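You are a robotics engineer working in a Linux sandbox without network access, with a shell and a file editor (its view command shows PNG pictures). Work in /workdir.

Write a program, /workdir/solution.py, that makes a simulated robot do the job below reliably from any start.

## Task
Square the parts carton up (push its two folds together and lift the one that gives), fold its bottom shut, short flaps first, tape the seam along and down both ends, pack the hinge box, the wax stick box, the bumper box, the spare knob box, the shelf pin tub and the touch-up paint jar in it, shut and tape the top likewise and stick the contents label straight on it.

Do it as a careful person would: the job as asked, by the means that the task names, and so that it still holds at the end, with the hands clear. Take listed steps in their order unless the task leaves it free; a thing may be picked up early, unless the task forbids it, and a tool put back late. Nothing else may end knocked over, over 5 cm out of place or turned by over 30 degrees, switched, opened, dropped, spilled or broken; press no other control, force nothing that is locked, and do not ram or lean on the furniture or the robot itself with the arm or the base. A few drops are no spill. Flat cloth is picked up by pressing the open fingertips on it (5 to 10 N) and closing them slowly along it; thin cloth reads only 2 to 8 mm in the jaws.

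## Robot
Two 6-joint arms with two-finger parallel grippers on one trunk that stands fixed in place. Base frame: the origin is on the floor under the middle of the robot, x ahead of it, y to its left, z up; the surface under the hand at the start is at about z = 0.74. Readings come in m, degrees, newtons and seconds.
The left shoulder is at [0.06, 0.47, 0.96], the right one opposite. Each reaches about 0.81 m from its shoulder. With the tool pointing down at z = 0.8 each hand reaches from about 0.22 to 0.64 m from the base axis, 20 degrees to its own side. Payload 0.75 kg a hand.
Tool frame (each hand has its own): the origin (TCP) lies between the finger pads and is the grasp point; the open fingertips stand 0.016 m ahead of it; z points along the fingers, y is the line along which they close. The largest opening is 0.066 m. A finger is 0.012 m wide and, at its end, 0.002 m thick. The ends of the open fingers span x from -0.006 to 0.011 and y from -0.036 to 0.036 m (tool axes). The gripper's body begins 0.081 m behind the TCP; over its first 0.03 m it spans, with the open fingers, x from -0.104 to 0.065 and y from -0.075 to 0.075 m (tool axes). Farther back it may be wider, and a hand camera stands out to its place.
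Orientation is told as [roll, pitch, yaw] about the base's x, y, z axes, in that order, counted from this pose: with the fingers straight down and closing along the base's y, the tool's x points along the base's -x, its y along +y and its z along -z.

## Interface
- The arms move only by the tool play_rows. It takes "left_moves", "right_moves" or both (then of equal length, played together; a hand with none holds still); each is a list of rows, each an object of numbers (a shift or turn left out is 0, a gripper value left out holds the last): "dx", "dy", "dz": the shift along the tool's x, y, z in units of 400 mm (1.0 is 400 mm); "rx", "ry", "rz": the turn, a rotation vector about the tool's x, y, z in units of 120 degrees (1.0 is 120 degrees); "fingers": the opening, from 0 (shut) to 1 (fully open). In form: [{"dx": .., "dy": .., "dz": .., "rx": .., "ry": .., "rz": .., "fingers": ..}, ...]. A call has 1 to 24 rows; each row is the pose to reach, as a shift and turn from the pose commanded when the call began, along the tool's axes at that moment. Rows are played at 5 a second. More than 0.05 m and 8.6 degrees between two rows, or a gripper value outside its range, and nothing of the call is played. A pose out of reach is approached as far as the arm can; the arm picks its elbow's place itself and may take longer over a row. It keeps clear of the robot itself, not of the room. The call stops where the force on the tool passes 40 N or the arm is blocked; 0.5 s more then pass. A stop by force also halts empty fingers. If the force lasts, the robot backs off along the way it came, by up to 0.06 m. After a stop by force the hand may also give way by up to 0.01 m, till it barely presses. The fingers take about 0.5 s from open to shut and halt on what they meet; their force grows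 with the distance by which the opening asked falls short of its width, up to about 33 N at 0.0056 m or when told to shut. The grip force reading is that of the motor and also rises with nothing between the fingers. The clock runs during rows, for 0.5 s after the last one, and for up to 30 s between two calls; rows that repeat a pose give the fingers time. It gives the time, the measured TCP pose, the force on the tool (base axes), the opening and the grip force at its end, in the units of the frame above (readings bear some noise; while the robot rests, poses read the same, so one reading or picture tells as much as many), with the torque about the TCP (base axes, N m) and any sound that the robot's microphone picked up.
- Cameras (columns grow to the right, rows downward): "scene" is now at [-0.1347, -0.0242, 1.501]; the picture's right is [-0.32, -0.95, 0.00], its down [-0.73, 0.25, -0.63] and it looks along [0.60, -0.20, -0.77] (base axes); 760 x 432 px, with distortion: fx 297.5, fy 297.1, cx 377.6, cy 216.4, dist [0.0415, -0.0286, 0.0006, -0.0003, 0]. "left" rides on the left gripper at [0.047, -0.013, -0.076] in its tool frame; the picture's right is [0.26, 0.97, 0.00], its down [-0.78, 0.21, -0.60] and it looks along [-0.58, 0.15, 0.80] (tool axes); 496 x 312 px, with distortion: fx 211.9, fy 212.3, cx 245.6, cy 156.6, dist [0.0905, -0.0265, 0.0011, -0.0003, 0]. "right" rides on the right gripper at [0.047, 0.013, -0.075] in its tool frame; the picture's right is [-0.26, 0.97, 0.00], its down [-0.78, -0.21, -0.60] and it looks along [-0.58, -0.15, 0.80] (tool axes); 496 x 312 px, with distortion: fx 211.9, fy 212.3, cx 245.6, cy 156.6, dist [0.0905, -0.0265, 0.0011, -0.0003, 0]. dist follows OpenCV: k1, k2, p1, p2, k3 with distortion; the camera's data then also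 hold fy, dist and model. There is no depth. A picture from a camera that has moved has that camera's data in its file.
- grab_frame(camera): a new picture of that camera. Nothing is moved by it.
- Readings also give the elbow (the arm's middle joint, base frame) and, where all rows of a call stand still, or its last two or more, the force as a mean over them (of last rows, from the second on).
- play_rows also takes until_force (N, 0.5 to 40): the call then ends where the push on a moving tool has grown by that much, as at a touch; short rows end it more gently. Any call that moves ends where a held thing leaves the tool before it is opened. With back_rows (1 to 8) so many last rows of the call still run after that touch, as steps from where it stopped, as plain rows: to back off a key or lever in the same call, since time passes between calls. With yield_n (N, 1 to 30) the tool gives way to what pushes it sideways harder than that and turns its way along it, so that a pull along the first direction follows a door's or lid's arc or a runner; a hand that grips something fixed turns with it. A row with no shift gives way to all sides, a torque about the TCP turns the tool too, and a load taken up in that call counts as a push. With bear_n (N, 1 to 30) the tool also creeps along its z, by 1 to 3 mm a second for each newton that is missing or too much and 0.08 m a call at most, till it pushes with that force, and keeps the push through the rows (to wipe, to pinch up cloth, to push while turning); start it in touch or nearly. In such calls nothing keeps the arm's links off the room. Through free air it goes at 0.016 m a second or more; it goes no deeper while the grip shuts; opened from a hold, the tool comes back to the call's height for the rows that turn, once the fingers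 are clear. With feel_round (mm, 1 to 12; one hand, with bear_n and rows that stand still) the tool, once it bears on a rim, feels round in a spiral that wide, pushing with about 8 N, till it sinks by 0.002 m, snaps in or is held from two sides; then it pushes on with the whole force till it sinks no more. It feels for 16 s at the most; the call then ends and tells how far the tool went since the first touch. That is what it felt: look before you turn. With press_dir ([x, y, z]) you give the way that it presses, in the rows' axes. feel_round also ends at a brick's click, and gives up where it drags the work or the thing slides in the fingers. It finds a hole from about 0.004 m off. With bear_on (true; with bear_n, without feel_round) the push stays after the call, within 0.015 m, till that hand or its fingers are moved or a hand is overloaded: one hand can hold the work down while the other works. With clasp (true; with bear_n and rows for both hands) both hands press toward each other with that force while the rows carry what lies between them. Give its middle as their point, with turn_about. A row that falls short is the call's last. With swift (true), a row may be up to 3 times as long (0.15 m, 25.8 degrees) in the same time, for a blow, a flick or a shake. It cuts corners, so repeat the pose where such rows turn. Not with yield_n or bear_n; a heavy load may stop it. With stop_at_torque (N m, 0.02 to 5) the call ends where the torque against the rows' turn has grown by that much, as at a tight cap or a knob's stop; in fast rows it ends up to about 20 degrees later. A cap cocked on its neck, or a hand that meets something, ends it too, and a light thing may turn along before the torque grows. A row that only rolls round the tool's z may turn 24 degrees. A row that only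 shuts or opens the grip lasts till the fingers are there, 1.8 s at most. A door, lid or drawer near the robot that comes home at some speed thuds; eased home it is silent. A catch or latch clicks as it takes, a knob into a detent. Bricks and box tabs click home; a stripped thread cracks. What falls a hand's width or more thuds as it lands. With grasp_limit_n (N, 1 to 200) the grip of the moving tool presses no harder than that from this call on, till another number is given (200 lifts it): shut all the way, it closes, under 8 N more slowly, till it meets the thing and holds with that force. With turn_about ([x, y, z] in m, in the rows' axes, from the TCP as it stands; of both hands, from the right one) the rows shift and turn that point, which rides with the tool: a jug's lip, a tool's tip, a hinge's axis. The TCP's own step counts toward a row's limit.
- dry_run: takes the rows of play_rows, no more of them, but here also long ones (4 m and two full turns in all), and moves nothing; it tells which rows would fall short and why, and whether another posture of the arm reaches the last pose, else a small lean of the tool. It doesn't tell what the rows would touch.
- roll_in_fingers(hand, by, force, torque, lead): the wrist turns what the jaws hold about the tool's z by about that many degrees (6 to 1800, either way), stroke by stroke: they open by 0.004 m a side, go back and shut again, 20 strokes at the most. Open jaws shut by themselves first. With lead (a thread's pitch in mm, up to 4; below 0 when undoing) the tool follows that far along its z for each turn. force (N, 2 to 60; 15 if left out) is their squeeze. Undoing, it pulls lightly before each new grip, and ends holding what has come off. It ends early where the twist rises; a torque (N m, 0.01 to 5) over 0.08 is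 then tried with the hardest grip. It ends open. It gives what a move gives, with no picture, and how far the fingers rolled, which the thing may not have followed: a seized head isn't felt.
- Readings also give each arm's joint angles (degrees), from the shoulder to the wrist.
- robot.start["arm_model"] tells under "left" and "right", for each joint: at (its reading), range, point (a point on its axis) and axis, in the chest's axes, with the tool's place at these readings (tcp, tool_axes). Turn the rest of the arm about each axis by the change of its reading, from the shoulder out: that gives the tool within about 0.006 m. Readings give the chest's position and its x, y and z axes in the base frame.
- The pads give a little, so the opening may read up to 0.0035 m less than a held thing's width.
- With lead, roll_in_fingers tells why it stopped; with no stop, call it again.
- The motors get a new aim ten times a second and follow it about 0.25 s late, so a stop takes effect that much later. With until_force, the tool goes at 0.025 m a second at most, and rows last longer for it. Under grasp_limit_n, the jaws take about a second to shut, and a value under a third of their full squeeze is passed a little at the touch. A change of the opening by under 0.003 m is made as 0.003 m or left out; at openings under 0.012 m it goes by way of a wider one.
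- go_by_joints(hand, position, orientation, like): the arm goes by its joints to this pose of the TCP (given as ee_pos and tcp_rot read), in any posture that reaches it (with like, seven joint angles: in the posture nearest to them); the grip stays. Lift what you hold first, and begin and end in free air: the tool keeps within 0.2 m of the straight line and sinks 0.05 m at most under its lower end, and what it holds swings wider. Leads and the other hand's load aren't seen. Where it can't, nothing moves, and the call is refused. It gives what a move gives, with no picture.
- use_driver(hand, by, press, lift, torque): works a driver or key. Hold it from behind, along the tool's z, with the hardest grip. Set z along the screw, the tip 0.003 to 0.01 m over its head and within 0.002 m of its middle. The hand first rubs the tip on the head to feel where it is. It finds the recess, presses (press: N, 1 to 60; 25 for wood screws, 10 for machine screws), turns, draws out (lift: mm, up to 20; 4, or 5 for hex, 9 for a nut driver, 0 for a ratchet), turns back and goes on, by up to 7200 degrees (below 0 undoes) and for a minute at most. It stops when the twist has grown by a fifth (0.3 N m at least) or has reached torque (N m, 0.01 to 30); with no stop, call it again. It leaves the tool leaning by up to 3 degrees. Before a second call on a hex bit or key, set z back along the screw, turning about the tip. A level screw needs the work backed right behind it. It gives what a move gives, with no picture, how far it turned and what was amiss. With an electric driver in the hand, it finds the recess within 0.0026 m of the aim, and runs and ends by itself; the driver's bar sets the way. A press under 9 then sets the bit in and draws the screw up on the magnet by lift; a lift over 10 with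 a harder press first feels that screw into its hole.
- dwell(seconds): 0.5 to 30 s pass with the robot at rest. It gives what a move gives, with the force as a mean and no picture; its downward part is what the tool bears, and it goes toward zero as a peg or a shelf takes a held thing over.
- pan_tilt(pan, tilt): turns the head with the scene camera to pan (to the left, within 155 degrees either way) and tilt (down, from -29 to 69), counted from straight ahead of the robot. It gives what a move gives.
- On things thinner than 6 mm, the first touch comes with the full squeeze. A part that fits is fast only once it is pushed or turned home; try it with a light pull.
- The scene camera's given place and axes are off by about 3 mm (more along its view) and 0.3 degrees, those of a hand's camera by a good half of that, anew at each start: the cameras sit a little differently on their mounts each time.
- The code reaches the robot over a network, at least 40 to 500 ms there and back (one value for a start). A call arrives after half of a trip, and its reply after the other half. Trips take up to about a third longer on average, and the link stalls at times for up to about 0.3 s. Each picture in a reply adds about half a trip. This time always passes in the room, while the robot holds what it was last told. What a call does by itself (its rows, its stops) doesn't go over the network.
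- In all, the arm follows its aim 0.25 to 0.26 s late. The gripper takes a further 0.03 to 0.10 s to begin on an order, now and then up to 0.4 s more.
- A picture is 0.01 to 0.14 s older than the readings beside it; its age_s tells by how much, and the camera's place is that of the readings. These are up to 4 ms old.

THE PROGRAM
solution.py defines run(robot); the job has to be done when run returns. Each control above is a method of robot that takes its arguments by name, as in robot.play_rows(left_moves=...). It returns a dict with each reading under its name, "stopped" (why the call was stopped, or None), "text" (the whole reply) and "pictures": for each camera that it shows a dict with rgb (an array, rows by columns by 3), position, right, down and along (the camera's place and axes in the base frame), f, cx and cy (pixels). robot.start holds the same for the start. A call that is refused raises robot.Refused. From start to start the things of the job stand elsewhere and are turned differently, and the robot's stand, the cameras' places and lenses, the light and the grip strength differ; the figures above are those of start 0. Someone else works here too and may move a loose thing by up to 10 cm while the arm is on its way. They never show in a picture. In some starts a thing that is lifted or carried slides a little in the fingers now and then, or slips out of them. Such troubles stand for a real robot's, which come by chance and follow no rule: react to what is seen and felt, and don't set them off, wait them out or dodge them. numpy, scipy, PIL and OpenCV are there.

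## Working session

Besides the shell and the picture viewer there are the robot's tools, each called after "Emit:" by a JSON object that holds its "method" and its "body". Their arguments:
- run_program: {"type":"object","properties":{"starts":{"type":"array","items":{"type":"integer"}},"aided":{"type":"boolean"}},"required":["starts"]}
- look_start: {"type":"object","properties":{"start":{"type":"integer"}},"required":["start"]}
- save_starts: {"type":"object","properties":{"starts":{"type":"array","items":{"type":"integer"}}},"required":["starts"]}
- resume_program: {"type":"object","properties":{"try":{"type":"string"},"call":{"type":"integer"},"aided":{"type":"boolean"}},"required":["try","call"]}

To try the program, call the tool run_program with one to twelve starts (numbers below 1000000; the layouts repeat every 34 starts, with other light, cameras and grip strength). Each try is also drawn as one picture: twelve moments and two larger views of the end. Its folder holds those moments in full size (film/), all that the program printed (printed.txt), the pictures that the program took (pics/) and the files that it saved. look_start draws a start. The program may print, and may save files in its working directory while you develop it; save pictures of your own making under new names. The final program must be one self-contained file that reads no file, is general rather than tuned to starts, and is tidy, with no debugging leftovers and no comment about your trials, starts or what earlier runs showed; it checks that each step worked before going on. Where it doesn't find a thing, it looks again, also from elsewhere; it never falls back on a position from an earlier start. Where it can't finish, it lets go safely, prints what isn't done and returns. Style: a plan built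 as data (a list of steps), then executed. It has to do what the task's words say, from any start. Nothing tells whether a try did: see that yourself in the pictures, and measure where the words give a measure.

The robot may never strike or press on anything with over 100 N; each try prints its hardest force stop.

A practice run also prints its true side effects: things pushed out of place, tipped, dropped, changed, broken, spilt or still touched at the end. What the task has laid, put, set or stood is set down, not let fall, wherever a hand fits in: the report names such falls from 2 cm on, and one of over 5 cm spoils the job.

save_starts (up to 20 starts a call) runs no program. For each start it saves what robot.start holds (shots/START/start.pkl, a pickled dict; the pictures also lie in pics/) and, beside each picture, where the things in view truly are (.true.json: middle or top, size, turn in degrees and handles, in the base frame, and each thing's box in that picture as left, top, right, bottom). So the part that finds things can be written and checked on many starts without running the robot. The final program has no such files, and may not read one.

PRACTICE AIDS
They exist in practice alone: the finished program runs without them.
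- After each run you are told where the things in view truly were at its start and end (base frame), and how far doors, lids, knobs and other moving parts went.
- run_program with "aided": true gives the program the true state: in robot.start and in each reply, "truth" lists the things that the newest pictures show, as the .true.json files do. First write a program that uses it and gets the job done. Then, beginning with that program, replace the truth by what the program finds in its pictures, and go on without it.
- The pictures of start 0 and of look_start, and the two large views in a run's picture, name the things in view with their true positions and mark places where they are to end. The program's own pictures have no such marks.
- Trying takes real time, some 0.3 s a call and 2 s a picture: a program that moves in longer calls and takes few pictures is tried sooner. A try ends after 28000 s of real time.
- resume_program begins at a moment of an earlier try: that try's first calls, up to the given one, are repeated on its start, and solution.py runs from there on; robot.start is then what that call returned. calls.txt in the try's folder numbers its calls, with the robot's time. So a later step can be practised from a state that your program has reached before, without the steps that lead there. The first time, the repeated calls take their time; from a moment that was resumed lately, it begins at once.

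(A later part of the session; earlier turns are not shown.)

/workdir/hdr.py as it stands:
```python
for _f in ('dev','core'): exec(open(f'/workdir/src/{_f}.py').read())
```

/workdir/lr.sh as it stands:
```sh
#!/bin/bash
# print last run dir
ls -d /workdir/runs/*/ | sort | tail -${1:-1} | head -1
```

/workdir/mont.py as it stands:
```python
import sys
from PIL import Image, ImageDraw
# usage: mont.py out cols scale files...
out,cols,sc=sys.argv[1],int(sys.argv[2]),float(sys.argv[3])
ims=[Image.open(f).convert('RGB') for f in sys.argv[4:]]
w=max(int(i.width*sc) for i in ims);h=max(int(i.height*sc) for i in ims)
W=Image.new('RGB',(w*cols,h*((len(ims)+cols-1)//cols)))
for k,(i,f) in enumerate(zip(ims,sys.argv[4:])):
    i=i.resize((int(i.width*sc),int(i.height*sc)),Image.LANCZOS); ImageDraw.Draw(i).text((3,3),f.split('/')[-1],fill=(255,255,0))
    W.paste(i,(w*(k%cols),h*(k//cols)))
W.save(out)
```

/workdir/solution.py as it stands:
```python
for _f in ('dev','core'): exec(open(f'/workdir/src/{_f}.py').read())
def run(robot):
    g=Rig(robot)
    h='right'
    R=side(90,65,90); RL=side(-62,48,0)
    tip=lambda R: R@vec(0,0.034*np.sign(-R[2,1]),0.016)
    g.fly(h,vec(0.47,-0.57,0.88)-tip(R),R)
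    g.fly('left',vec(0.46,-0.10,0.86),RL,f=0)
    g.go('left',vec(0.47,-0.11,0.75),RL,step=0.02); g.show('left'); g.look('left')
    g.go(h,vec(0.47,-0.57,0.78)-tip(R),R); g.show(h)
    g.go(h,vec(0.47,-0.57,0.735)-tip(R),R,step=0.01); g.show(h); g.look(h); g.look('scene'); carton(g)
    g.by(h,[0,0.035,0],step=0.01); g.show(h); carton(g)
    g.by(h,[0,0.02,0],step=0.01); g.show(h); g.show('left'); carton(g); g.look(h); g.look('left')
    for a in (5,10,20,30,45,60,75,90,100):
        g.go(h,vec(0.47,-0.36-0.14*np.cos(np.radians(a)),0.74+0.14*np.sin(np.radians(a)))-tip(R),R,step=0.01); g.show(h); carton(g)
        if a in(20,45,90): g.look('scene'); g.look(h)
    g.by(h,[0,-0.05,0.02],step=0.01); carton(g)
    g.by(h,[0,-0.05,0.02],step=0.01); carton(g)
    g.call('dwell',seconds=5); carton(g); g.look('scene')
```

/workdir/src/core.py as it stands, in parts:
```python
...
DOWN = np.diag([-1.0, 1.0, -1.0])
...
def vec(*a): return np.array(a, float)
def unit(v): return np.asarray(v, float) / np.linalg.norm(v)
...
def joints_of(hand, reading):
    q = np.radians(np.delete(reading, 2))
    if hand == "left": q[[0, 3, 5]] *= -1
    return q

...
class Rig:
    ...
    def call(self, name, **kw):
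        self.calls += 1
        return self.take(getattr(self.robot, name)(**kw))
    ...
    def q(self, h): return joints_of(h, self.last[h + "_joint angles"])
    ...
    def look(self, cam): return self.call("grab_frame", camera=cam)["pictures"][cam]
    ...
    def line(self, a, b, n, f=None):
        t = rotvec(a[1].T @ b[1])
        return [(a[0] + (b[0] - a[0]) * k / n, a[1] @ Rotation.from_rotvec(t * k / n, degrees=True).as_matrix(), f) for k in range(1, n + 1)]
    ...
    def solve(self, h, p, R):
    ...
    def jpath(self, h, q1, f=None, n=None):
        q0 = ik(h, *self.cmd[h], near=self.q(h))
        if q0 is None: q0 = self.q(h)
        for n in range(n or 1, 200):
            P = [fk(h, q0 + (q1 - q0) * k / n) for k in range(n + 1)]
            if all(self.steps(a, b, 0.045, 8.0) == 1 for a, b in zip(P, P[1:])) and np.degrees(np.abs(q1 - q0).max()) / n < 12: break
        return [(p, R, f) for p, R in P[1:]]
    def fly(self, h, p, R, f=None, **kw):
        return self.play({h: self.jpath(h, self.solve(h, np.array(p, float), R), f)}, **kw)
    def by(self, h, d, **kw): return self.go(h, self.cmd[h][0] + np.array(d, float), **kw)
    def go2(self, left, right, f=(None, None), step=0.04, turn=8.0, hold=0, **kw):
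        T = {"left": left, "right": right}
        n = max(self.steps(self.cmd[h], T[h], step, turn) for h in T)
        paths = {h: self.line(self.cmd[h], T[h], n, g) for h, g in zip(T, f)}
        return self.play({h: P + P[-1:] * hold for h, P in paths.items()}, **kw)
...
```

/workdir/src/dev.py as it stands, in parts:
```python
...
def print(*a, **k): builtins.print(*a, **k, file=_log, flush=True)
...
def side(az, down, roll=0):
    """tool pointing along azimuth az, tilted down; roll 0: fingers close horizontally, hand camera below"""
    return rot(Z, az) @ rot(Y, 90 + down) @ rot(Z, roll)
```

```bash
cd /workdir; R=$(./lr.sh); cat $R/log.txt; rm /tmp/a.png; python3 mont.py /tmp/a.png 3 0.8 $(ls $R/pics/*.png | tail -n +4) 
```

```text
#3  l p[ 0.4699 -0.1144  0.7643] e[-0. -4. 14.] dq[-0.2 -1.1 -0.2  0.3  0.5 -0.7] F[-12.   14.8  10.6] o0.0 g24.5  
#5  r p[ 0.4732 -0.5438  0.8145] e[3. 2. 6.] dq[ 0.3 -0.5 -0.4  0.3  0.5  0.3] F[ 3.4 -2.8  3.4] o0.0659 g0.1  
#6  r p[ 0.4738 -0.5434  0.7699] e[4. 3. 6.] dq[ 0.3 -0.5 -0.3  0.4  0.6  0.1] F[ 1.6 -0.1  7.5] o0.0659 g0.1  
 in[0.425, -0.26, 0.828] lw=2 bw=178 lb=0 lt=0 bt=0 bb=0 fb=0 
#9  r p[ 0.4752 -0.529   0.7692] e[  5. -18.   5.] dq[-2.  -0.3 -1.1 -0.7  0.2 -0.3] F[  9.5 -14.2   2.5] o0.0659 g0.2  
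 in[0.425, -0.26, 0.828] rw=2 bw=178 lw=2 rt=-0 bt=0 lb=0 lt=0 bb=0 
#10  r p[ 0.4761 -0.5062  0.7693] e[  6. -15.   5.] dq[-1.8 -0.4 -1.1 -0.5  0.3 -0.3] F[ 7.7 -9.4  1.5] o0.0659 g0.1  
#10  l p[ 0.4711 -0.1156  0.7646] e[ 1. -6. 15.] dq[-0.2 -0.8 -0.7  0.2  0.4 -0.7] F[-8.5 10.  11.8] o0.0 g24.7  
 in[0.426, -0.245, 0.828] rw=2 lw=2 bw=178 rt=-0 lb=0 bt=0 lt=0 bb=0 
#13  r p[ 0.4689 -0.4752  0.7702] e[ -1.   0. -11.] dq[-0.1  2.  -0.8  0.1  0.2 -0.2] F[11.4 -3.7 -7.8] o0.0659 g0.1  
 in[0.427, -0.212, 0.828] lw=2 bw=178 lb=0 lt=0 bt=0 fb=0 bb=0 ft=0 
#14  r p[ 0.4688 -0.4724  0.7822] e[ -1.   1. -11.] dq[-0.1  1.8 -0.5  0.5 -0.1 -0.3] F[11.9 -3.2 -7.1] o0.0659 g0.0  
 in[0.427, -0.208, 0.828] lw=2 bw=178 lb=0 lt=0 fb=0 bt=0 ft=0 bb=0 
#15  r p[ 0.4683 -0.4666  0.8054] e[ -2.   1. -11.] dq[-0.1  1.8 -0.4  0.5  0.  -0.3] F[ 7.6 -1.9 -5.9] o0.0659 g0.1  
 in[0.427, -0.208, 0.828] lw=2 lb=0 bw=178 lt=0 fb=0 bt=0 ft=0 bb=0 
#18  r p[ 0.4671 -0.457   0.8263] e[ -3.   0. -13.] dq[-0.2  2.  -0.2  0.3  0.1 -0.4] F[ 0.7 -1.1 -6.8] o0.0659 g0.0  
 in[0.427, -0.208, 0.828] lw=2 lb=0 bw=178 lt=0 fb=0 ft=0 bt=0 bb=0 
#19  r p[ 0.4663 -0.4338  0.8566] e[ -4.   1. -11.] dq[-0.1  1.5  0.3  0.5  0.  -0.2] F[ 2.  -0.3 -6. ] o0.0659 g0.1  
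 in[0.427, -0.208, 0.828] lw=2 lb=0 lt=0 bw=178 fb=0 ft=0 bt=0 bb=0 
#22  r p[ 0.4654 -0.4053  0.875 ] e[ -5.   1. -15.] dq[-0.1  1.8  0.6  0.5 -0.3 -0.3] F[-2.  -1.  -7.4] o0.0659 g0.1  
 in[0.427, -0.208, 0.828] lw=2 lb=0 lt=0 bw=178 fb=0 ft=0 bt=0 bb=0 
#23  r p[ 0.4642 -0.3732  0.8906] e[ -6.  -1. -13.] dq[-0.3  1.5  0.8  0.3 -0.1 -0.3] F[-2.1 -0.9 -7.5] o0.0659 g0.0  
 in[0.427, -0.208, 0.828] lw=2 lb=0 lt=0 fb=0 ft=0 bw=178 bt=0 bb=0 
#24  r p[ 0.4654 -0.3374  0.8979] e[ -5.  -1. -11.] dq[-0.2  1.3  0.3  0.1  0.7 -0.1] F[-3.4 -0.3 -5.1] o0.0659 g0.2  
 in[0.427, -0.208, 0.828] lw=2 lb=0 lt=0 fb=0 ft=0 bw=178 bb=0 bt=0 
#27  r p[ 0.4655 -0.3137  0.8999] e[-4. -2. -7.] dq[-0.2  0.5  0.6  0.   0.5 -0.2] F[-6.6 -2.5 -2.5] o0.0659 g0.0  
 in[0.427, -0.208, 0.828] lw=2 lb=0 lt=0 fb=0 ft=0 bw=178 bb=0 bt=0 
 in[0.427, -0.208, 0.828] lw=2 lb=0 lt=0 fb=0 ft=0 bw=178 bt=0 bb=0 
 in[0.427, -0.208, 0.828] lw=2 lb=0 lt=0 fb=0 ft=0 bw=178 bt=0 
 in[0.427, -0.208, 0.828] lw=2 lb=0 lt=0 fb=0 ft=0 bw=178 bt=0 
```

View /tmp/a.png

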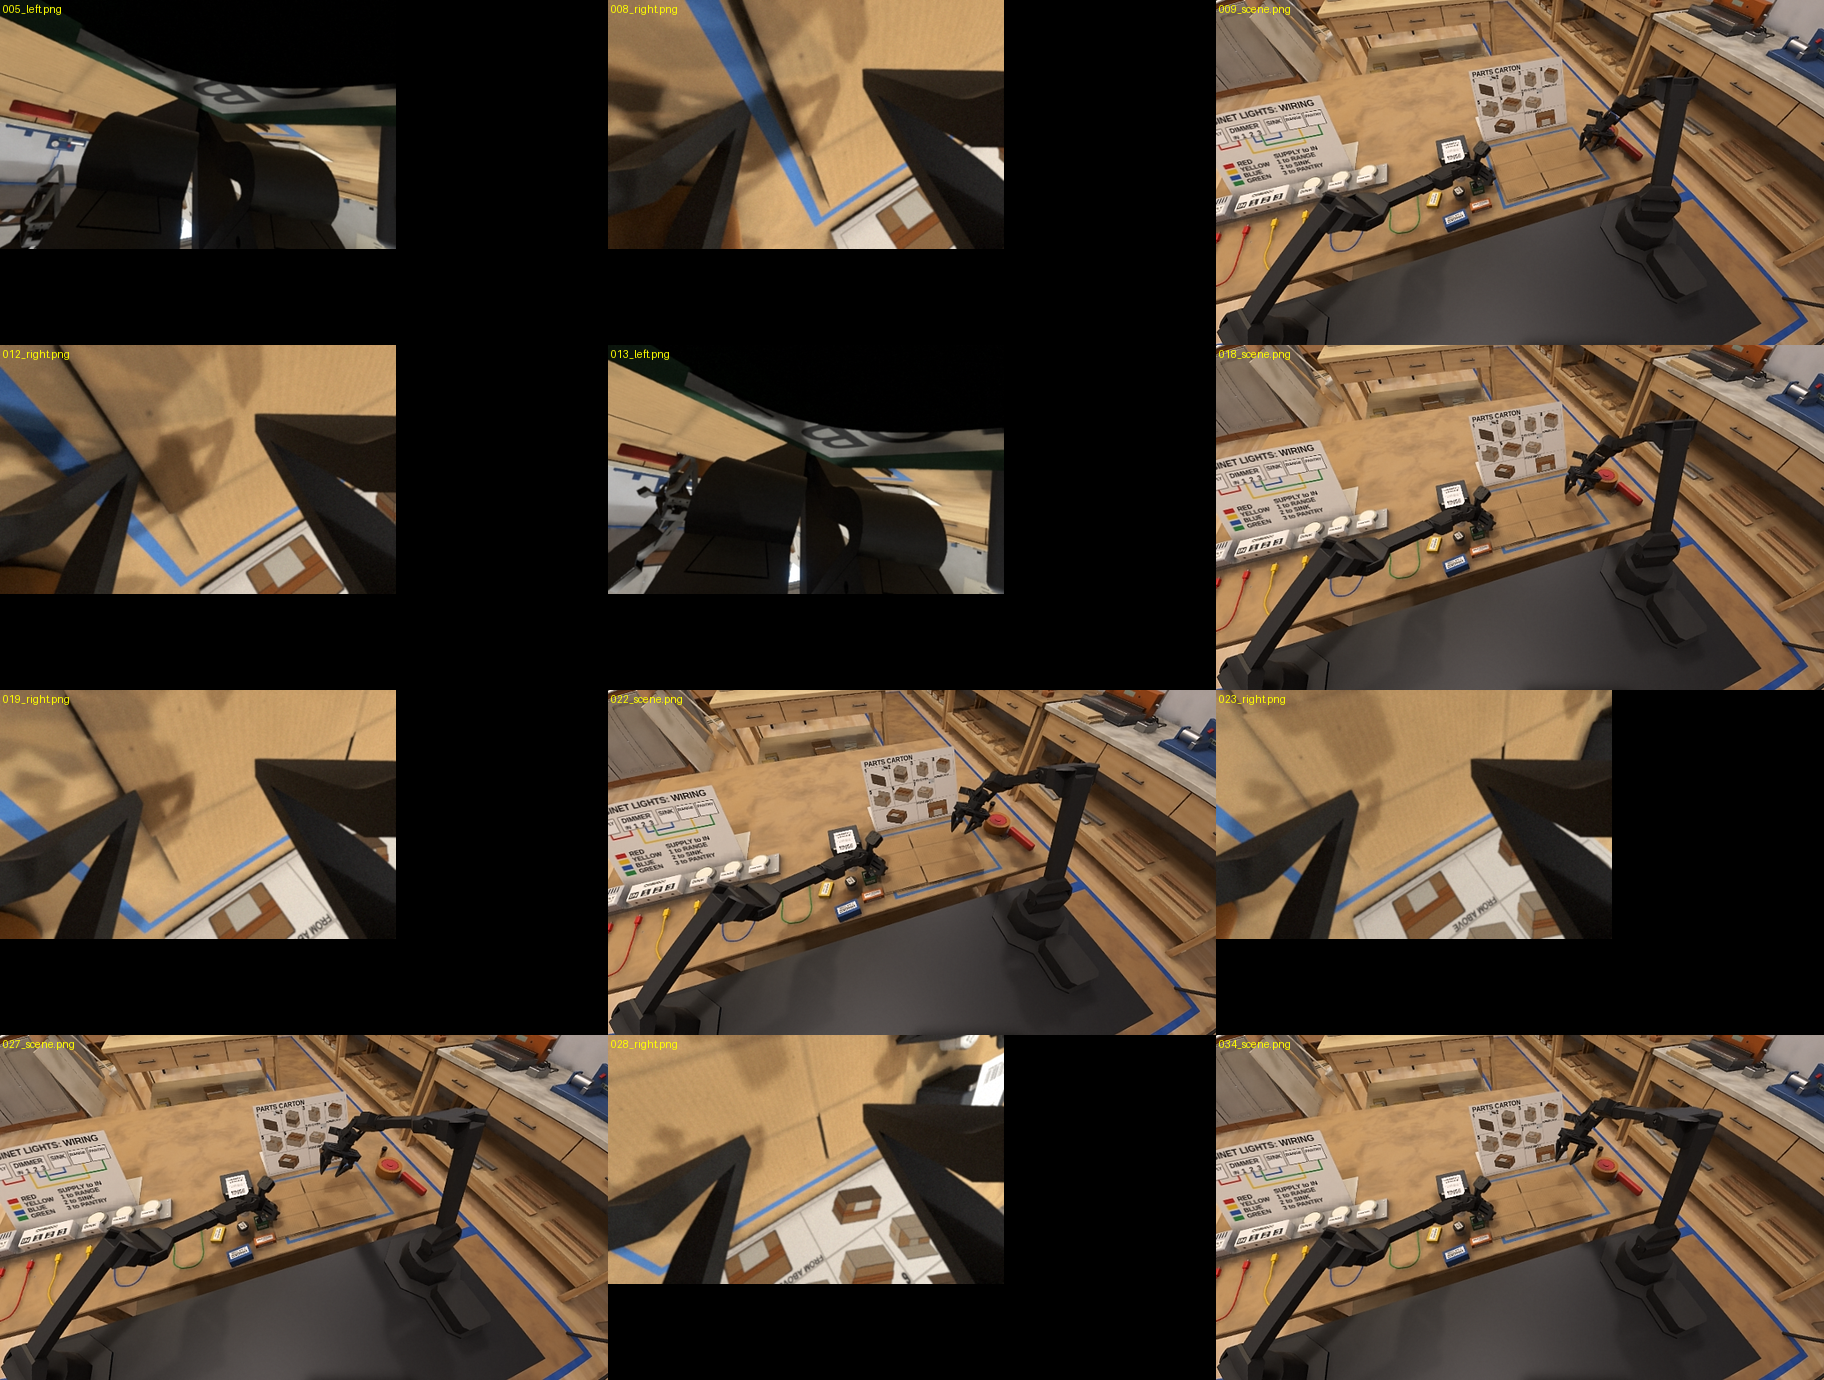

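```bash
cd /workdir; cat > src/cam.py <<'E'
import cv2
from scipy import ndimage
from scipy.optimize import least_squares

TABLE = 0.74

class View:
    """A picture with its camera model."""
    def __init__(self, pic):
        self.rgb = np.asarray(pic["rgb"]); self.h, self.w = self.rgb.shape[:2]
        self.p = np.array(pic["position"], float)
        u, _, vt = np.linalg.svd(np.column_stack([pic["right"], pic["down"], pic["along"]]))
        self.R = u @ vt
        self.f = vec(pic["f"], pic.get("fy", pic["f"])); self.c = vec(pic["cx"], pic["cy"])
        self.dist = np.array(pic.get("dist", np.zeros(5)), float)
    def _bend(self, x, y):
        k1, k2, p1, p2, k3 = self.dist; r = np.minimum(x * x + y * y, 2.6); g = 1 + r * (k1 + r * (k2 + r * k3))
        return x * g + 2 * p1 * x * y + p2 * (r + 2 * x * x), y * g + p1 * (r + 2 * y * y) + 2 * p2 * x * y
    def project(self, P, pose=None):
        p, R = pose or (self.p, self.R)
        C = (np.asarray(P, float) - p) @ R; z = np.maximum(C[..., 2], 1e-4)
        return np.stack(self._bend(C[..., 0] / z, C[..., 1] / z), -1) * self.f + self.c
    def local_rays(self, uv):
        t = (np.asarray(uv, float) - self.c) / self.f; n = t.copy()
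        for _ in range(12): n = n + t - np.stack(self._bend(n[..., 0], n[..., 1]), -1)
        return np.concatenate([n, np.ones_like(n[..., :1])], -1)
    def on_plane(self, uv, z):
        d = self.local_rays(uv) @ self.R.T
        return self.p + d * ((z - self.p[2]) / d[..., 2:])
    def inside(self, uv, m=2):
        return (uv[..., 0] > m) & (uv[..., 0] < self.w - 1 - m) & (uv[..., 1] > m) & (uv[..., 1] < self.h - 1 - m)
    def sample(self, img, uv):
        shape = uv.shape[:-1]; m = np.clip(uv, -10, 3000).astype(np.float32).reshape(shape[0], -1, 2)
        return cv2.remap(img, m[..., 0], m[..., 1], cv2.INTER_LINEAR).reshape(shape + img.shape[2:])
    def ortho(self, img, x0, x1, y0, y1, z=TABLE, res=0.002):
        xs, ys = np.meshgrid(np.arange(x1, x0, -res), np.arange(y1, y0, -res), indexing="ij")
        return self.sample(img, self.project(np.stack([xs, ys, np.full_like(xs, z)], -1)))
E
cat > tools.py <<'E'
import pickle,json,glob,sys,os
from PIL import Image
for _f in ('core','cam'): exec(open(f'/workdir/src/{_f}.py').read())
def loadpic(f):
    d=json.load(open(f.replace('.png','.json'))); d['rgb']=np.array(Image.open(f).convert('RGB')); return d
def truth0(s): return {t['name']:t for c in('left','right','scene') for t in json.load(open(f'/workdir/shots/{s}/pics/000_{c}.true.json'))['things']}
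def save(im,f='/tmp/a.png'): Image.fromarray(np.ascontiguousarray(im)).save(f)
def lastrun(k=1): return sorted(glob.glob('/workdir/runs/*/'))[-k]
E
python3 - <<'E'
exec(open('tools.py').read())
ims=[]
for s in (1,13,18,6):
    v=View(loadpic(f'shots/{s}/pics/000_scene.png'))
    o=v.ortho(v.rgb,0.1,0.95,-0.95,0.65,res=0.0016).copy()
    for x in np.arange(0.1,0.95,0.1):
        r=int((0.95-x)/0.0016); cv2.line(o,(0,r),(15,r),(255,255,0)); cv2.putText(o,f'{x:.1f}',(16,r+4),0,0.4,(255,255,0))
    for y in np.arange(-0.9,0.65,0.1):
        r=int((0.65-y)/0.0016); cv2.line(o,(r,0),(r,15),(255,255,0)); cv2.putText(o,f'{y:.1f}',(r-12,28),0,0.4,(255,255,0))
    ims.append(o)
save(np.vstack([np.hstack(ims[:2]),np.hstack(ims[2:])]))
E
python3 - <<'E'
import os
for gl in ('osmesa','egl'):
    r=os.system(f'MUJOCO_GL={gl} python3 -c "import mujoco;m=mujoco.MjModel.from_xml_string(\'<mujoco/>\');r=mujoco.Renderer(m);print(\'ok\')" 2>&1 | tail -1')
E
```

```text
AttributeError: 'NoneType' object has no attribute 'glGetError'
AttributeError: 'NoneType' object has no attribute 'eglQueryString'
```

View /tmp/a.png

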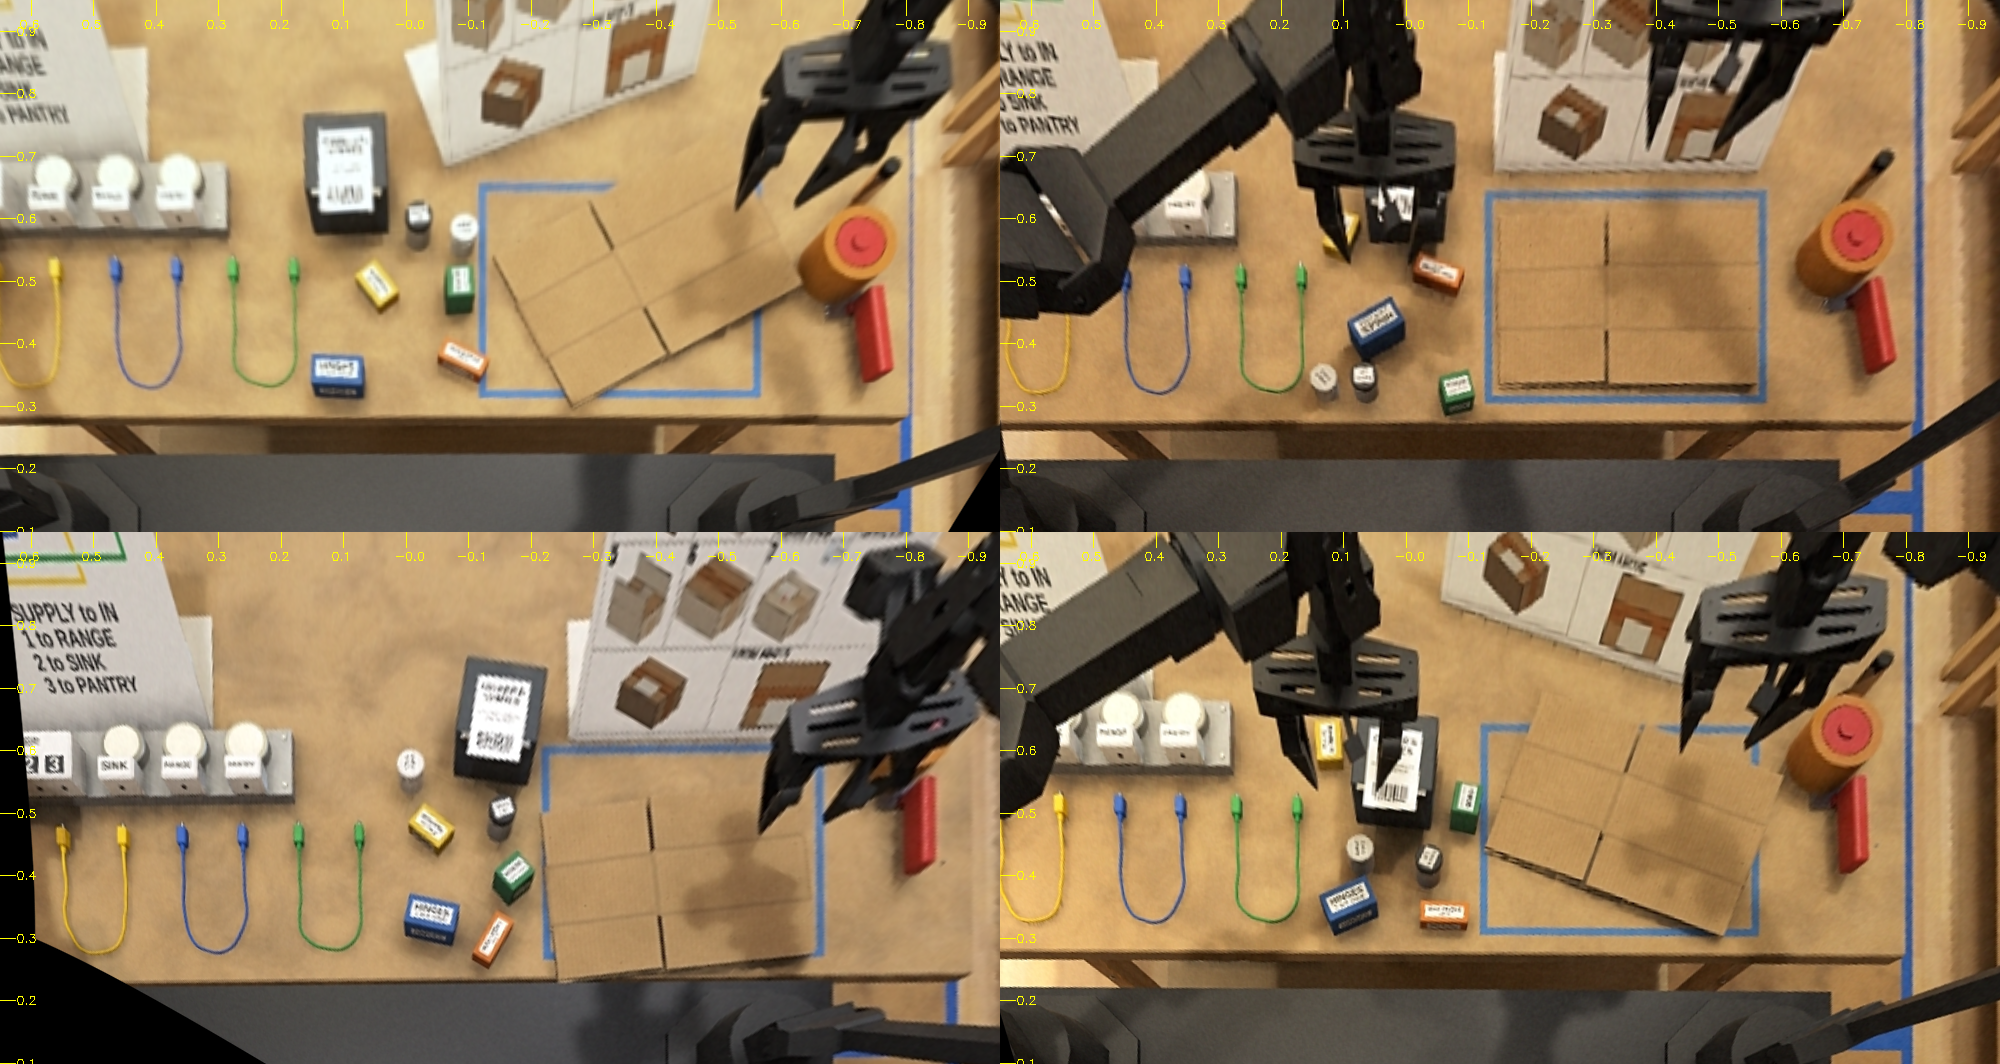

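```bash
cd /workdir; cat > hdr.py <<'E'
for _f in ('dev','core','cam'): exec(open(f'/workdir/src/{_f}.py').read())
E
cat hdr.py - > solution.py <<'E'
def run(robot):
    g=Rig(robot); rng=np.random.default_rng(1); L=[]; S=[]
    g.go2((vec(0.35,0.3,1.05),DOWN),(vec(0.35,-0.65,1.1),DOWN)); L.append(('scene',g.look('scene'),g.last))
    for h,N in (('right',30),('left',14)):
      for i in range(N):
        while True:
            if h=='right':
                p=vec(rng.uniform(0.3,0.55),rng.uniform(-0.55,-0.1),rng.uniform(0.92,1.05)); tgt=vec(0.47,-0.345,0.74)+rng.uniform(-.1,.1,3)*[1,1,0]
            else:
                p=vec(rng.uniform(0.3,0.5),rng.uniform(-0.15,0.1),rng.uniform(0.92,1.05)); tgt=vec(0.47,-0.2,0.74)+rng.uniform(-.1,.1,3)*[1,1,0]
            R=side(rng.uniform(-180,180),rng.uniform(0,90),rng.uniform(-180,180))
            if np.dot(unit(tgt-p),R@unit(vec(-0.25,0,1)))<0.9: continue
            try: q=g.solve(h,p,R)
            except ValueError: continue
            if q[2]>0.5 and q[4]>0.35 and abs(q[3])<1.7 and abs(q[5])<2.7 and min(P[0][2] for P in g.jpath(h,q))>0.9: break
        g.fly(h,p,R); s=[g.last]
        g.call('dwell',seconds=0.5); s.append(g.last)
        L.append((h,g.look(h),g.last))
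        if i<4:
            for t in (1,2,5,10): g.call('dwell',seconds=t); s.append(g.last)
        S.append((h,g.cmd[h],s))
        if h=='right' and i<14:
            d=unit(rng.normal(size=3))
            for k in (1,1,1,-1,-1,-1):
                try: g.solve(h,g.cmd[h][0]+d*k*0.008,R)
                except ValueError: continue
                g.by(h,d*k*0.008,step=0.004); S.append((h,g.cmd[h],[g.last]))
      if h=='right': g.fly(h,vec(0.35,-0.55,1.05),DOWN)
    pickle.dump((L,S),open('log.pkl','wb'))
E
python3 mock.py | tail -3
```

```text
mock ok
```

Emit:
{"method": "run_program", "body": {"starts": [0,13,4]}}

```text
start 0: the program ran to its end; ended at 498 s after 260 calls; force stops 0; side effects: none; picture: runs/008_start0/film.png
truly, at the start (base frame, m): hinge box middle [0.308, 0.049, 0.76], turned 97.0 degrees; parts carton inside top [0.425, -0.26, 0.828], turned -90.0 degrees; wax stick box middle [0.345, -0.045, 0.751], turned -89.0 degrees; bumper box middle [0.424, 0.112, 0.75], turned 159.0 degrees; spare knob box middle [0.42, -0.045, 0.76], turned -89.0 degrees; shelf pin tub middle [0.502, 0.003, 0.757], turned 146.0 degrees; touch-up paint jar middle [0.414, 0.019, 0.761], turned -159.0 degrees; contents label middle [0.59, 0.005, 0.815], turned -90.0 degrees; parts carton front bottom flap middle [0.376, -0.26, 0.742], turned to 0.0 degrees (shut 90.0, open 0.0); parts carton left bottom flap middle [0.38, -0.225, 0.749], turned to 0.0 degrees (shut 90.0, open 0.0); parts carton back bottom flap middle [0.376, -0.43, 0.752], turned to 0.0 degrees (shut 90.0, open 0.0); parts carton left wall middle [0.47, -0.225, 0.749], turned to 2.0 degrees (shut 90.0, open 0.0); parts carton back wall middle [0.47, -0.43, 0.752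], turned to 178.0 degrees (shut 90.0, open 0.0); parts carton left top flap middle [0.56, -0.225, 0.749], turned to 0.0 degrees (shut 90.0, open 0.0); parts carton front top flap middle [0.564, -0.26, 0.742], turned to 0.0 degrees (shut 90.0, open 0.0); parts carton back top flap middle [0.564, -0.43, 0.752], turned to 0.0 degrees (shut 90.0, open 0.0)
truly, at the end (base frame, m): parts carton middle [0.47, -0.26, 0.742], turned -90.0 degrees; hinge box middle [0.308, 0.049, 0.76], turned 97.0 degrees; parts carton inside top [0.425, -0.26, 0.828], turned -90.0 degrees; wax stick box middle [0.345, -0.045, 0.751], turned -89.0 degrees; bumper box middle [0.424, 0.112, 0.75], turned 159.0 degrees; spare knob box middle [0.42, -0.045, 0.76], turned -89.0 degrees; shelf pin tub middle [0.502, 0.003, 0.757], turned 146.0 degrees; touch-up paint jar middle [0.414, 0.019, 0.761], turned -159.0 degrees; contents label middle [0.59, 0.005, 0.815], turned -90.0 degrees; parts carton left wall middle [0.47, -0.225, 0.749], turned to 2.0 degrees (shut 90.0, open 0.0); parts carton left bottom flap middle [0.38, -0.225, 0.749], turned to 0.0 degrees (shut 90.0, open 0.0); parts carton front bottom flap middle [0.376, -0.26, 0.742], turned to 0.0 degrees (shut 90.0, open 0.0); parts carton left top flap middle [0.56, -0.225, 0.749], turned to 0.0 degrees (shut 90.0, open 0.0); parts carton front top flap middle [0.564, -0.26, 0.742], turned to 0.0 degrees (shut 90.0, open 0.0); label feeder middle [0.616, 0.005, 0.777], turned -90.0 degrees; parts carton back bottom flap middle [0.376, -0.43, 0.752], turned to 0.0 degrees (shut 90.0, open 0.0)
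truly, parts that move: parts carton front bottom flap turns from 90 (shut) to 0 (open) degrees: 0 at the start, 0 to 0 on the way, 0 at the end; parts carton left bottom flap turns from 90 (shut) to 0 (open) degrees: 0 at the start, 0 to 0 on the way, 0 at the end; parts carton back bottom flap turns from 90 (shut) to 0 (open) degrees: 0 at the start, 0 to 0 on the way, 0 at the end; parts carton left wall turns from 90 (shut) to 0 (open) degrees: 2 at the start, 2 to 2 on the way, 2 at the end; parts carton back wall turns from 90 (shut) to 0 (open) degrees: 178 at the start, 178 to 178 on the way, 178 at the end; parts carton left top flap turns from 90 (shut) to 0 (open) degrees: 0 at the start, 0 to 0 on the way, 0 at the end; parts carton front top flap turns from 90 (shut) to 0 (open) degrees: 0 at the start, 0 to 0 on the way, 0 at the end; parts carton back top flap turns from 90 (shut) to 0 (open) degrees: 0 at the start, 0 to 0 on the way, 0 at the end

start 13: the program ran to its end; ended at 593 s after 260 calls; force stops 0; side effects: none; picture: runs/008_start13/film.png
truly, at the start (base frame, m): parts carton middle [0.47, -0.26, 0.742], turned -90.0 degrees; hinge box middle [0.413, 0.051, 0.76], turned 120.0 degrees; parts carton inside top [0.425, -0.26, 0.828], turned -90.0 degrees; wax stick box middle [0.506, -0.045, 0.751], turned 69.0 degrees; bumper box middle [0.57, 0.107, 0.75], turned -22.0 degrees; spare knob box middle [0.314, -0.073, 0.76], turned -76.0 degrees; shelf pin tub middle [0.331, 0.132, 0.757], turned 42.0 degrees; touch-up paint jar middle [0.329, 0.069, 0.761], turned 92.0 degrees; contents label middle [0.59, 0.005, 0.815], turned -90.0 degrees; parts carton left bottom flap middle [0.38, -0.225, 0.749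], turned to 0.0 degrees (shut 90.0, open 0.0); parts carton left wall middle [0.47, -0.225, 0.749], turned to 2.0 degrees (shut 90.0, open 0.0); parts carton front bottom flap middle [0.376, -0.26, 0.742], turned to 0.0 degrees (shut 90.0, open 0.0); green light lead middle [0.396, 0.22, 0.743]; green plug middle [0.506, 0.172, 0.747], turned -90.0 degrees; parts carton back bottom flap middle [0.376, -0.43, 0.752], turned to 0.0 degrees (shut 90.0, open 0.0); parts carton back wall middle [0.47, -0.43, 0.752], turned to 178.0 degrees (shut 90.0, open 0.0)
truly, at the end (base frame, m): parts carton middle [0.47, -0.26, 0.742], turned -90.0 degrees; hinge box middle [0.413, 0.051, 0.76], turned 120.0 degrees; parts carton inside top [0.425, -0.26, 0.828], turned -90.0 degrees; wax stick box middle [0.506, -0.045, 0.751], turned 69.0 degrees; spare knob box middle [0.314, -0.073, 0.76], turned -76.0 degrees; shelf pin tub middle [0.331, 0.132, 0.757], turned 42.0 degrees; touch-up paint jar middle [0.329, 0.069, 0.761], turned 92.0 degrees; parts carton left wall middle [0.47, -0.225, 0.749], turned to 2.0 degrees (shut 90.0, open 0.0); parts carton left bottom flap middle [0.38, -0.225, 0.749], turned to 0.0 degrees (shut 90.0, open 0.0); parts carton left top flap middle [0.56, -0.225, 0.749], turned to 0.0 degrees (shut 90.0, open 0.0); parts carton front bottom flap middle [0.376, -0.26, 0.742], turned to 0.0 degrees (shut 90.0, open 0.0); parts carton front top flap middle [0.564, -0.26, 0.742], turned to 0.0 degrees (shut 90.0, open 0.0); label feeder middle [0.616, 0.005, 0.777], turned -90.0 degrees; parts carton back bottom flap middle [0.376, -0.43, 0.752], turned to 0.0 degrees (shut 90.0, open 0.0); parts carton back wall middle [0.47, -0.43, 0.752], turned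 to 178.0 degrees (shut 90.0, open 0.0); red tape gun middle [0.494, -0.681, 0.769], turned 10.0 degrees
truly, parts that move: parts carton left bottom flap turns from 90 (shut) to 0 (open) degrees: 0 at the start, 0 to 0 on the way, 0 at the end; parts carton left wall turns from 90 (shut) to 0 (open) degrees: 2 at the start, 2 to 2 on the way, 2 at the end; parts carton front bottom flap turns from 90 (shut) to 0 (open) degrees: 0 at the start, 0 to 0 on the way, 0 at the end; parts carton back bottom flap turns from 90 (shut) to 0 (open) degrees: 0 at the start, 0 to 0 on the way, 0 at the end; parts carton back wall turns from 90 (shut) to 0 (open) degrees: 178 at the start, 178 to 178 on the way, 178 at the end; parts carton back top flap turns from 90 (shut) to 0 (open) degrees: 0 at the start, 0 to 0 on the way, 0 at the end; parts carton front top flap turns from 90 (shut) to 0 (open) degrees: 0 at the start, 0 to 0 on the way, 0 at the end; parts carton left top flap turns from 90 (shut) to 0 (open) degrees: 0 at the start, 0 to 0 on the way, 0 at the end

start 4: the program ran to its end; ended at 597 s after 260 calls; force stops 0; side effects: none; picture: runs/008_start4/film.png
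truly, at the start (base frame, m): parts carton middle [0.47, -0.31, 0.742], turned -90.0 degrees; hinge box middle [0.373, 0.029, 0.76], turned -73.0 degrees; parts carton inside top [0.425, -0.31, 0.828], turned -90.0 degrees; wax stick box middle [0.345, -0.095, 0.751], turned -89.0 degrees; bumper box middle [0.428, -0.076, 0.75], turned 118.0 degrees; spare knob box middle [0.573, -0.153, 0.76], turned -88.0 degrees; shelf pin tub middle [0.459, 0.076, 0.757], turned 95.0 degrees; touch-up paint jar middle [0.495, -0.095, 0.761], turned -90.0 degrees; contents label middle [0.59, -0.045, 0.815], turned -90.0 degrees; parts carton front bottom flap middle [0.376, -0.31, 0.742], turned to 0.0 degrees (shut 90.0, open 0.0); parts carton left bottom flap middle [0.38, -0.275, 0.749], turned to 0.0 degrees (shut 90.0, open 0.0); parts carton back bottom flap middle [0.376, -0.48, 0.752], turned to 0.0 degrees (shut 90.0, open 0.0); parts carton left wall middle [0.47, -0.275, 0.749], turned to 2.0 degrees (shut 90.0, open 0.0); parts carton back wall middle [0.47, -0.48, 0.752], turned to 178.0 degrees (shut 90.0, open 0.0); green light lead middle [0.396, 0.17, 0.743]; green plug middle [0.506, 0.122, 0.747], turned -90.0 degrees
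truly, at the end (base frame, m): parts carton middle [0.47, -0.31, 0.742], turned -90.0 degrees; hinge box middle [0.373, 0.029, 0.76], turned -73.0 degrees; parts carton inside top [0.425, -0.31, 0.828], turned -90.0 degrees; wax stick box middle [0.345, -0.095, 0.751], turned -89.0 degrees; bumper box middle [0.428, -0.076, 0.75], turned 118.0 degrees; spare knob box middle [0.573, -0.153, 0.76], turned -88.0 degrees; shelf pin tub middle [0.459, 0.076, 0.757], turned 95.0 degrees; touch-up paint jar middle [0.495, -0.095, 0.761], turned -90.0 degrees; parts carton left wall middle [0.47, -0.275, 0.749], turned to 2.0 degrees (shut 90.0, open 0.0); parts carton left bottom flap middle [0.38, -0.275, 0.749], turned to 0.0 degrees (shut 90.0, open 0.0); label feeder middle [0.616, -0.045, 0.777], turned -90.0 degrees; parts carton left top flap middle [0.56, -0.275, 0.749], turned to 0.0 degrees (shut 90.0, open 0.0); parts carton front bottom flap middle [0.376, -0.31, 0.742], turned to 0.0 degrees (shut 90.0, open 0.0); parts carton front top flap middle [0.564, -0.31, 0.742], turned to 0.0 degrees (shut 90.0, open 0.0); parts carton back bottom flap middle [0.376, -0.48, 0.752], turned to 0.0 degrees (shut 90.0, open 0.0); parts carton back wall middle [0.47, -0.48, 0.752], turned to 178.0 degrees (shut 90.0, open 0.0)
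truly, parts that move: parts carton front bottom flap turns from 90 (shut) to 0 (open) degrees: 0 at the start, 0 to 0 on the way, 0 at the end; parts carton left bottom flap turns from 90 (shut) to 0 (open) degrees: 0 at the start, 0 to 0 on the way, 0 at the end; parts carton back bottom flap turns from 90 (shut) to 0 (open) degrees: 0 at the start, 0 to 0 on the way, 0 at the end; parts carton left wall turns from 90 (shut) to 0 (open) degrees: 2 at the start, 2 to 2 on the way, 2 at the end; parts carton back wall turns from 90 (shut) to 0 (open) degrees: 178 at the start, 178 to 178 on the way, 178 at the end; parts carton back top flap turns from 90 (shut) to 0 (open) degrees: 0 at the start, 0 to 0 on the way, 0 at the end; parts carton left top flap turns from 90 (shut) to 0 (open) degrees: 0 at the start, 0 to 0 on the way, 0 at the end; parts carton front top flap turns from 90 (shut) to 0 (open) degrees: 0 at the start, 0 to 0 on the way, 0 at the end
```

```bash
cd /workdir; cat > ana2.py <<'E'
exec(open('tools.py').read())
def grav(h,q):
    out=np.zeros(6)
    def U(q):
        p,R,e,w=fk(h,q,True);return 9.81*(0.8*e[2]*0.7+0.7*(e[2]+w[2])/2+0.9*(w[2]+0.08*R[2,2]))
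    for j in range(6):
        d=np.zeros(6);d[j]=1e-5;out[j]=-(U(q+d)-U(q))/1e-5
    return out
for st in (0,13,4):
    L,S=pickle.load(open(f'runs/008_start{st}/log.pkl','rb'))
    rows=[];prev={}
    for h,cmd,s in S:
        q=joints_of(h,s[0][h+'_joint angles']);qc=ik(h,*cmd,near=q)
        if len(s)>3 and st==0 and h=='right':
            for r in s[::2]: print(r['time_s'],np.degrees(joints_of(h,r[h+'_joint angles'])-qc).round(1),r[h+'_contact_force'])
        if h in prev and h=='right': rows.append((np.degrees(q-qc),np.degrees(q-prev[h]),grav(h,q),len(s)==1))
        prev[h]=q
    D,M,G,SL=map(np.array,zip(*rows))
    for j in range(6):
        o=''
        for sl in (0,1):
            k=(np.abs(M[:,j])>0.25)&(SL==sl)
            A=np.c_[np.ones(k.sum()),np.sign(M[k,j]),G[k,j]];x=np.linalg.lstsq(A,D[k,j],rcond=None)[0]
            o+=f' | n{k.sum()} c,b,g {x.round(2)} res {(D[k,j]-A@x).std():.2f}'
        print(st,j,o)
E
python3 ana2.py
```

```text
4.9 [-0.7 -0.3 -0.8  0.   0.4 -0.8] [1.3, -1.1, 4.6]
7.6 [-0.7 -0.2 -0.7  0.2  0.5 -0.7] [0.6, -1.4, 2.7]
15.7 [-0.6 -0.1 -0.4  0.3  0.6 -0.7] [1.2, -1.4, 3.0]
34.8 [-0.   0.4 -0.5  0.4  0.6 -0. ] [8.5, 3.6, 4.7]
37.5 [ 0.2  0.2 -0.2  0.2  0.4 -0. ] [7.8, 2.4, 2.7]
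45.7 [ 0.2  0.1 -0.1  0.2  0.4 -0. ] [2.7, 2.4, 0.1]
66.6 [ 0.  -0.5  1.  -0.1 -0.1  0.7] [-6.1, -16.1, -5.7]
69.3 [ 0.1 -0.4  0.7 -0.1  0.   0.6] [-5.8, -13.6, -3.5]
77.5 [ 0.2 -0.3  0.4 -0.2  0.1  0.6] [-2.5, -7.7, -1.1]
103.1 [-0.1  1.2 -0.5  0.3  0.5 -0.6] [12.1, -1.7, 0.1]
105.8 [-0.3  1.1 -0.3  0.5  0.5 -0.7] [9.7, -1.5, -1.0]
114.1 [-0.3  1.  -0.1  0.5  0.5 -0.7] [6.7, -1.5, -2.8]
0 0  | n29 c,b,g [-0.09 -0.13  0.  ] res 0.16 | n61 c,b,g [ 0.01 -0.17  0.  ] res 0.18
0 1  | n29 c,b,g [-0.56 -1.08  0.16] res 0.23 | n45 c,b,g [-0.8  -0.95  0.22] res 0.34
0 2  | n28 c,b,g [-0.62 -0.56  0.18] res 0.39 | n62 c,b,g [-0.63 -0.54  0.17] res 0.30
0 3  | n29 c,b,g [ 0.2  -0.2  -0.73] res 0.33 | n20 c,b,g [ 0.34 -0.11 -0.91] res 0.17
0 4  | n29 c,b,g [ 0.09 -0.31 -0.68] res 0.22 | n73 c,b,g [ 0.15 -0.25 -0.37] res 0.17
0 5  | n29 c,b,g [-0.13 -0.23  0.  ] res 0.44 | n67 c,b,g [-0.08 -0.16  0.  ] res 0.33
13 0  | n29 c,b,g [-0.18 -0.07  0.  ] res 0.31 | n64 c,b,g [-0.01 -0.14  0.  ] res 0.22
13 1  | n29 c,b,g [-0.96 -1.14  0.2 ] res 0.22 | n44 c,b,g [-0.8  -1.02  0.2 ] res 0.32
13 2  | n29 c,b,g [-0.44 -0.45  0.17] res 0.32 | n67 c,b,g [-0.61 -0.46  0.2 ] res 0.34
13 3  | n29 c,b,g [ 0.3  -0.2  -1.02] res 0.31 | n22 c,b,g [ 0.45 -0.14 -1.68] res 0.23
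13 4  | n28 c,b,g [ 0.09 -0.24  0.37] res 0.38 | n71 c,b,g [ 0.02 -0.2  -0.8 ] res 0.18
13 5  | n29 c,b,g [-0.15 -0.29  0.  ] res 0.43 | n64 c,b,g [-0.07 -0.13  0.  ] res 0.40
4 0  | n29 c,b,g [-0.09 -0.14  0.  ] res 0.14 | n66 c,b,g [ 0.   -0.16  0.  ] res 0.13
4 1  | n29 c,b,g [-0.78 -1.11  0.23] res 0.17 | n49 c,b,g [-0.52 -0.95  0.21] res 0.30
4 2  | n29 c,b,g [-0.62 -0.41  0.16] res 0.34 | n64 c,b,g [-0.53 -0.46  0.11] res 0.24
4 3  | n29 c,b,g [ 0.12 -0.26 -0.3 ] res 0.25 | n20 c,b,g [ 0.05 -0.2  -0.16] res 0.15
4 4  | n28 c,b,g [ 0.19 -0.22 -0.1 ] res 0.17 | n73 c,b,g [ 0.24 -0.23 -0.33] res 0.13
4 5  | n29 c,b,g [-0.08 -0.33  0.  ] res 0.24 | n63 c,b,g [ 0.01 -0.23  0.  ] res 0.17
```

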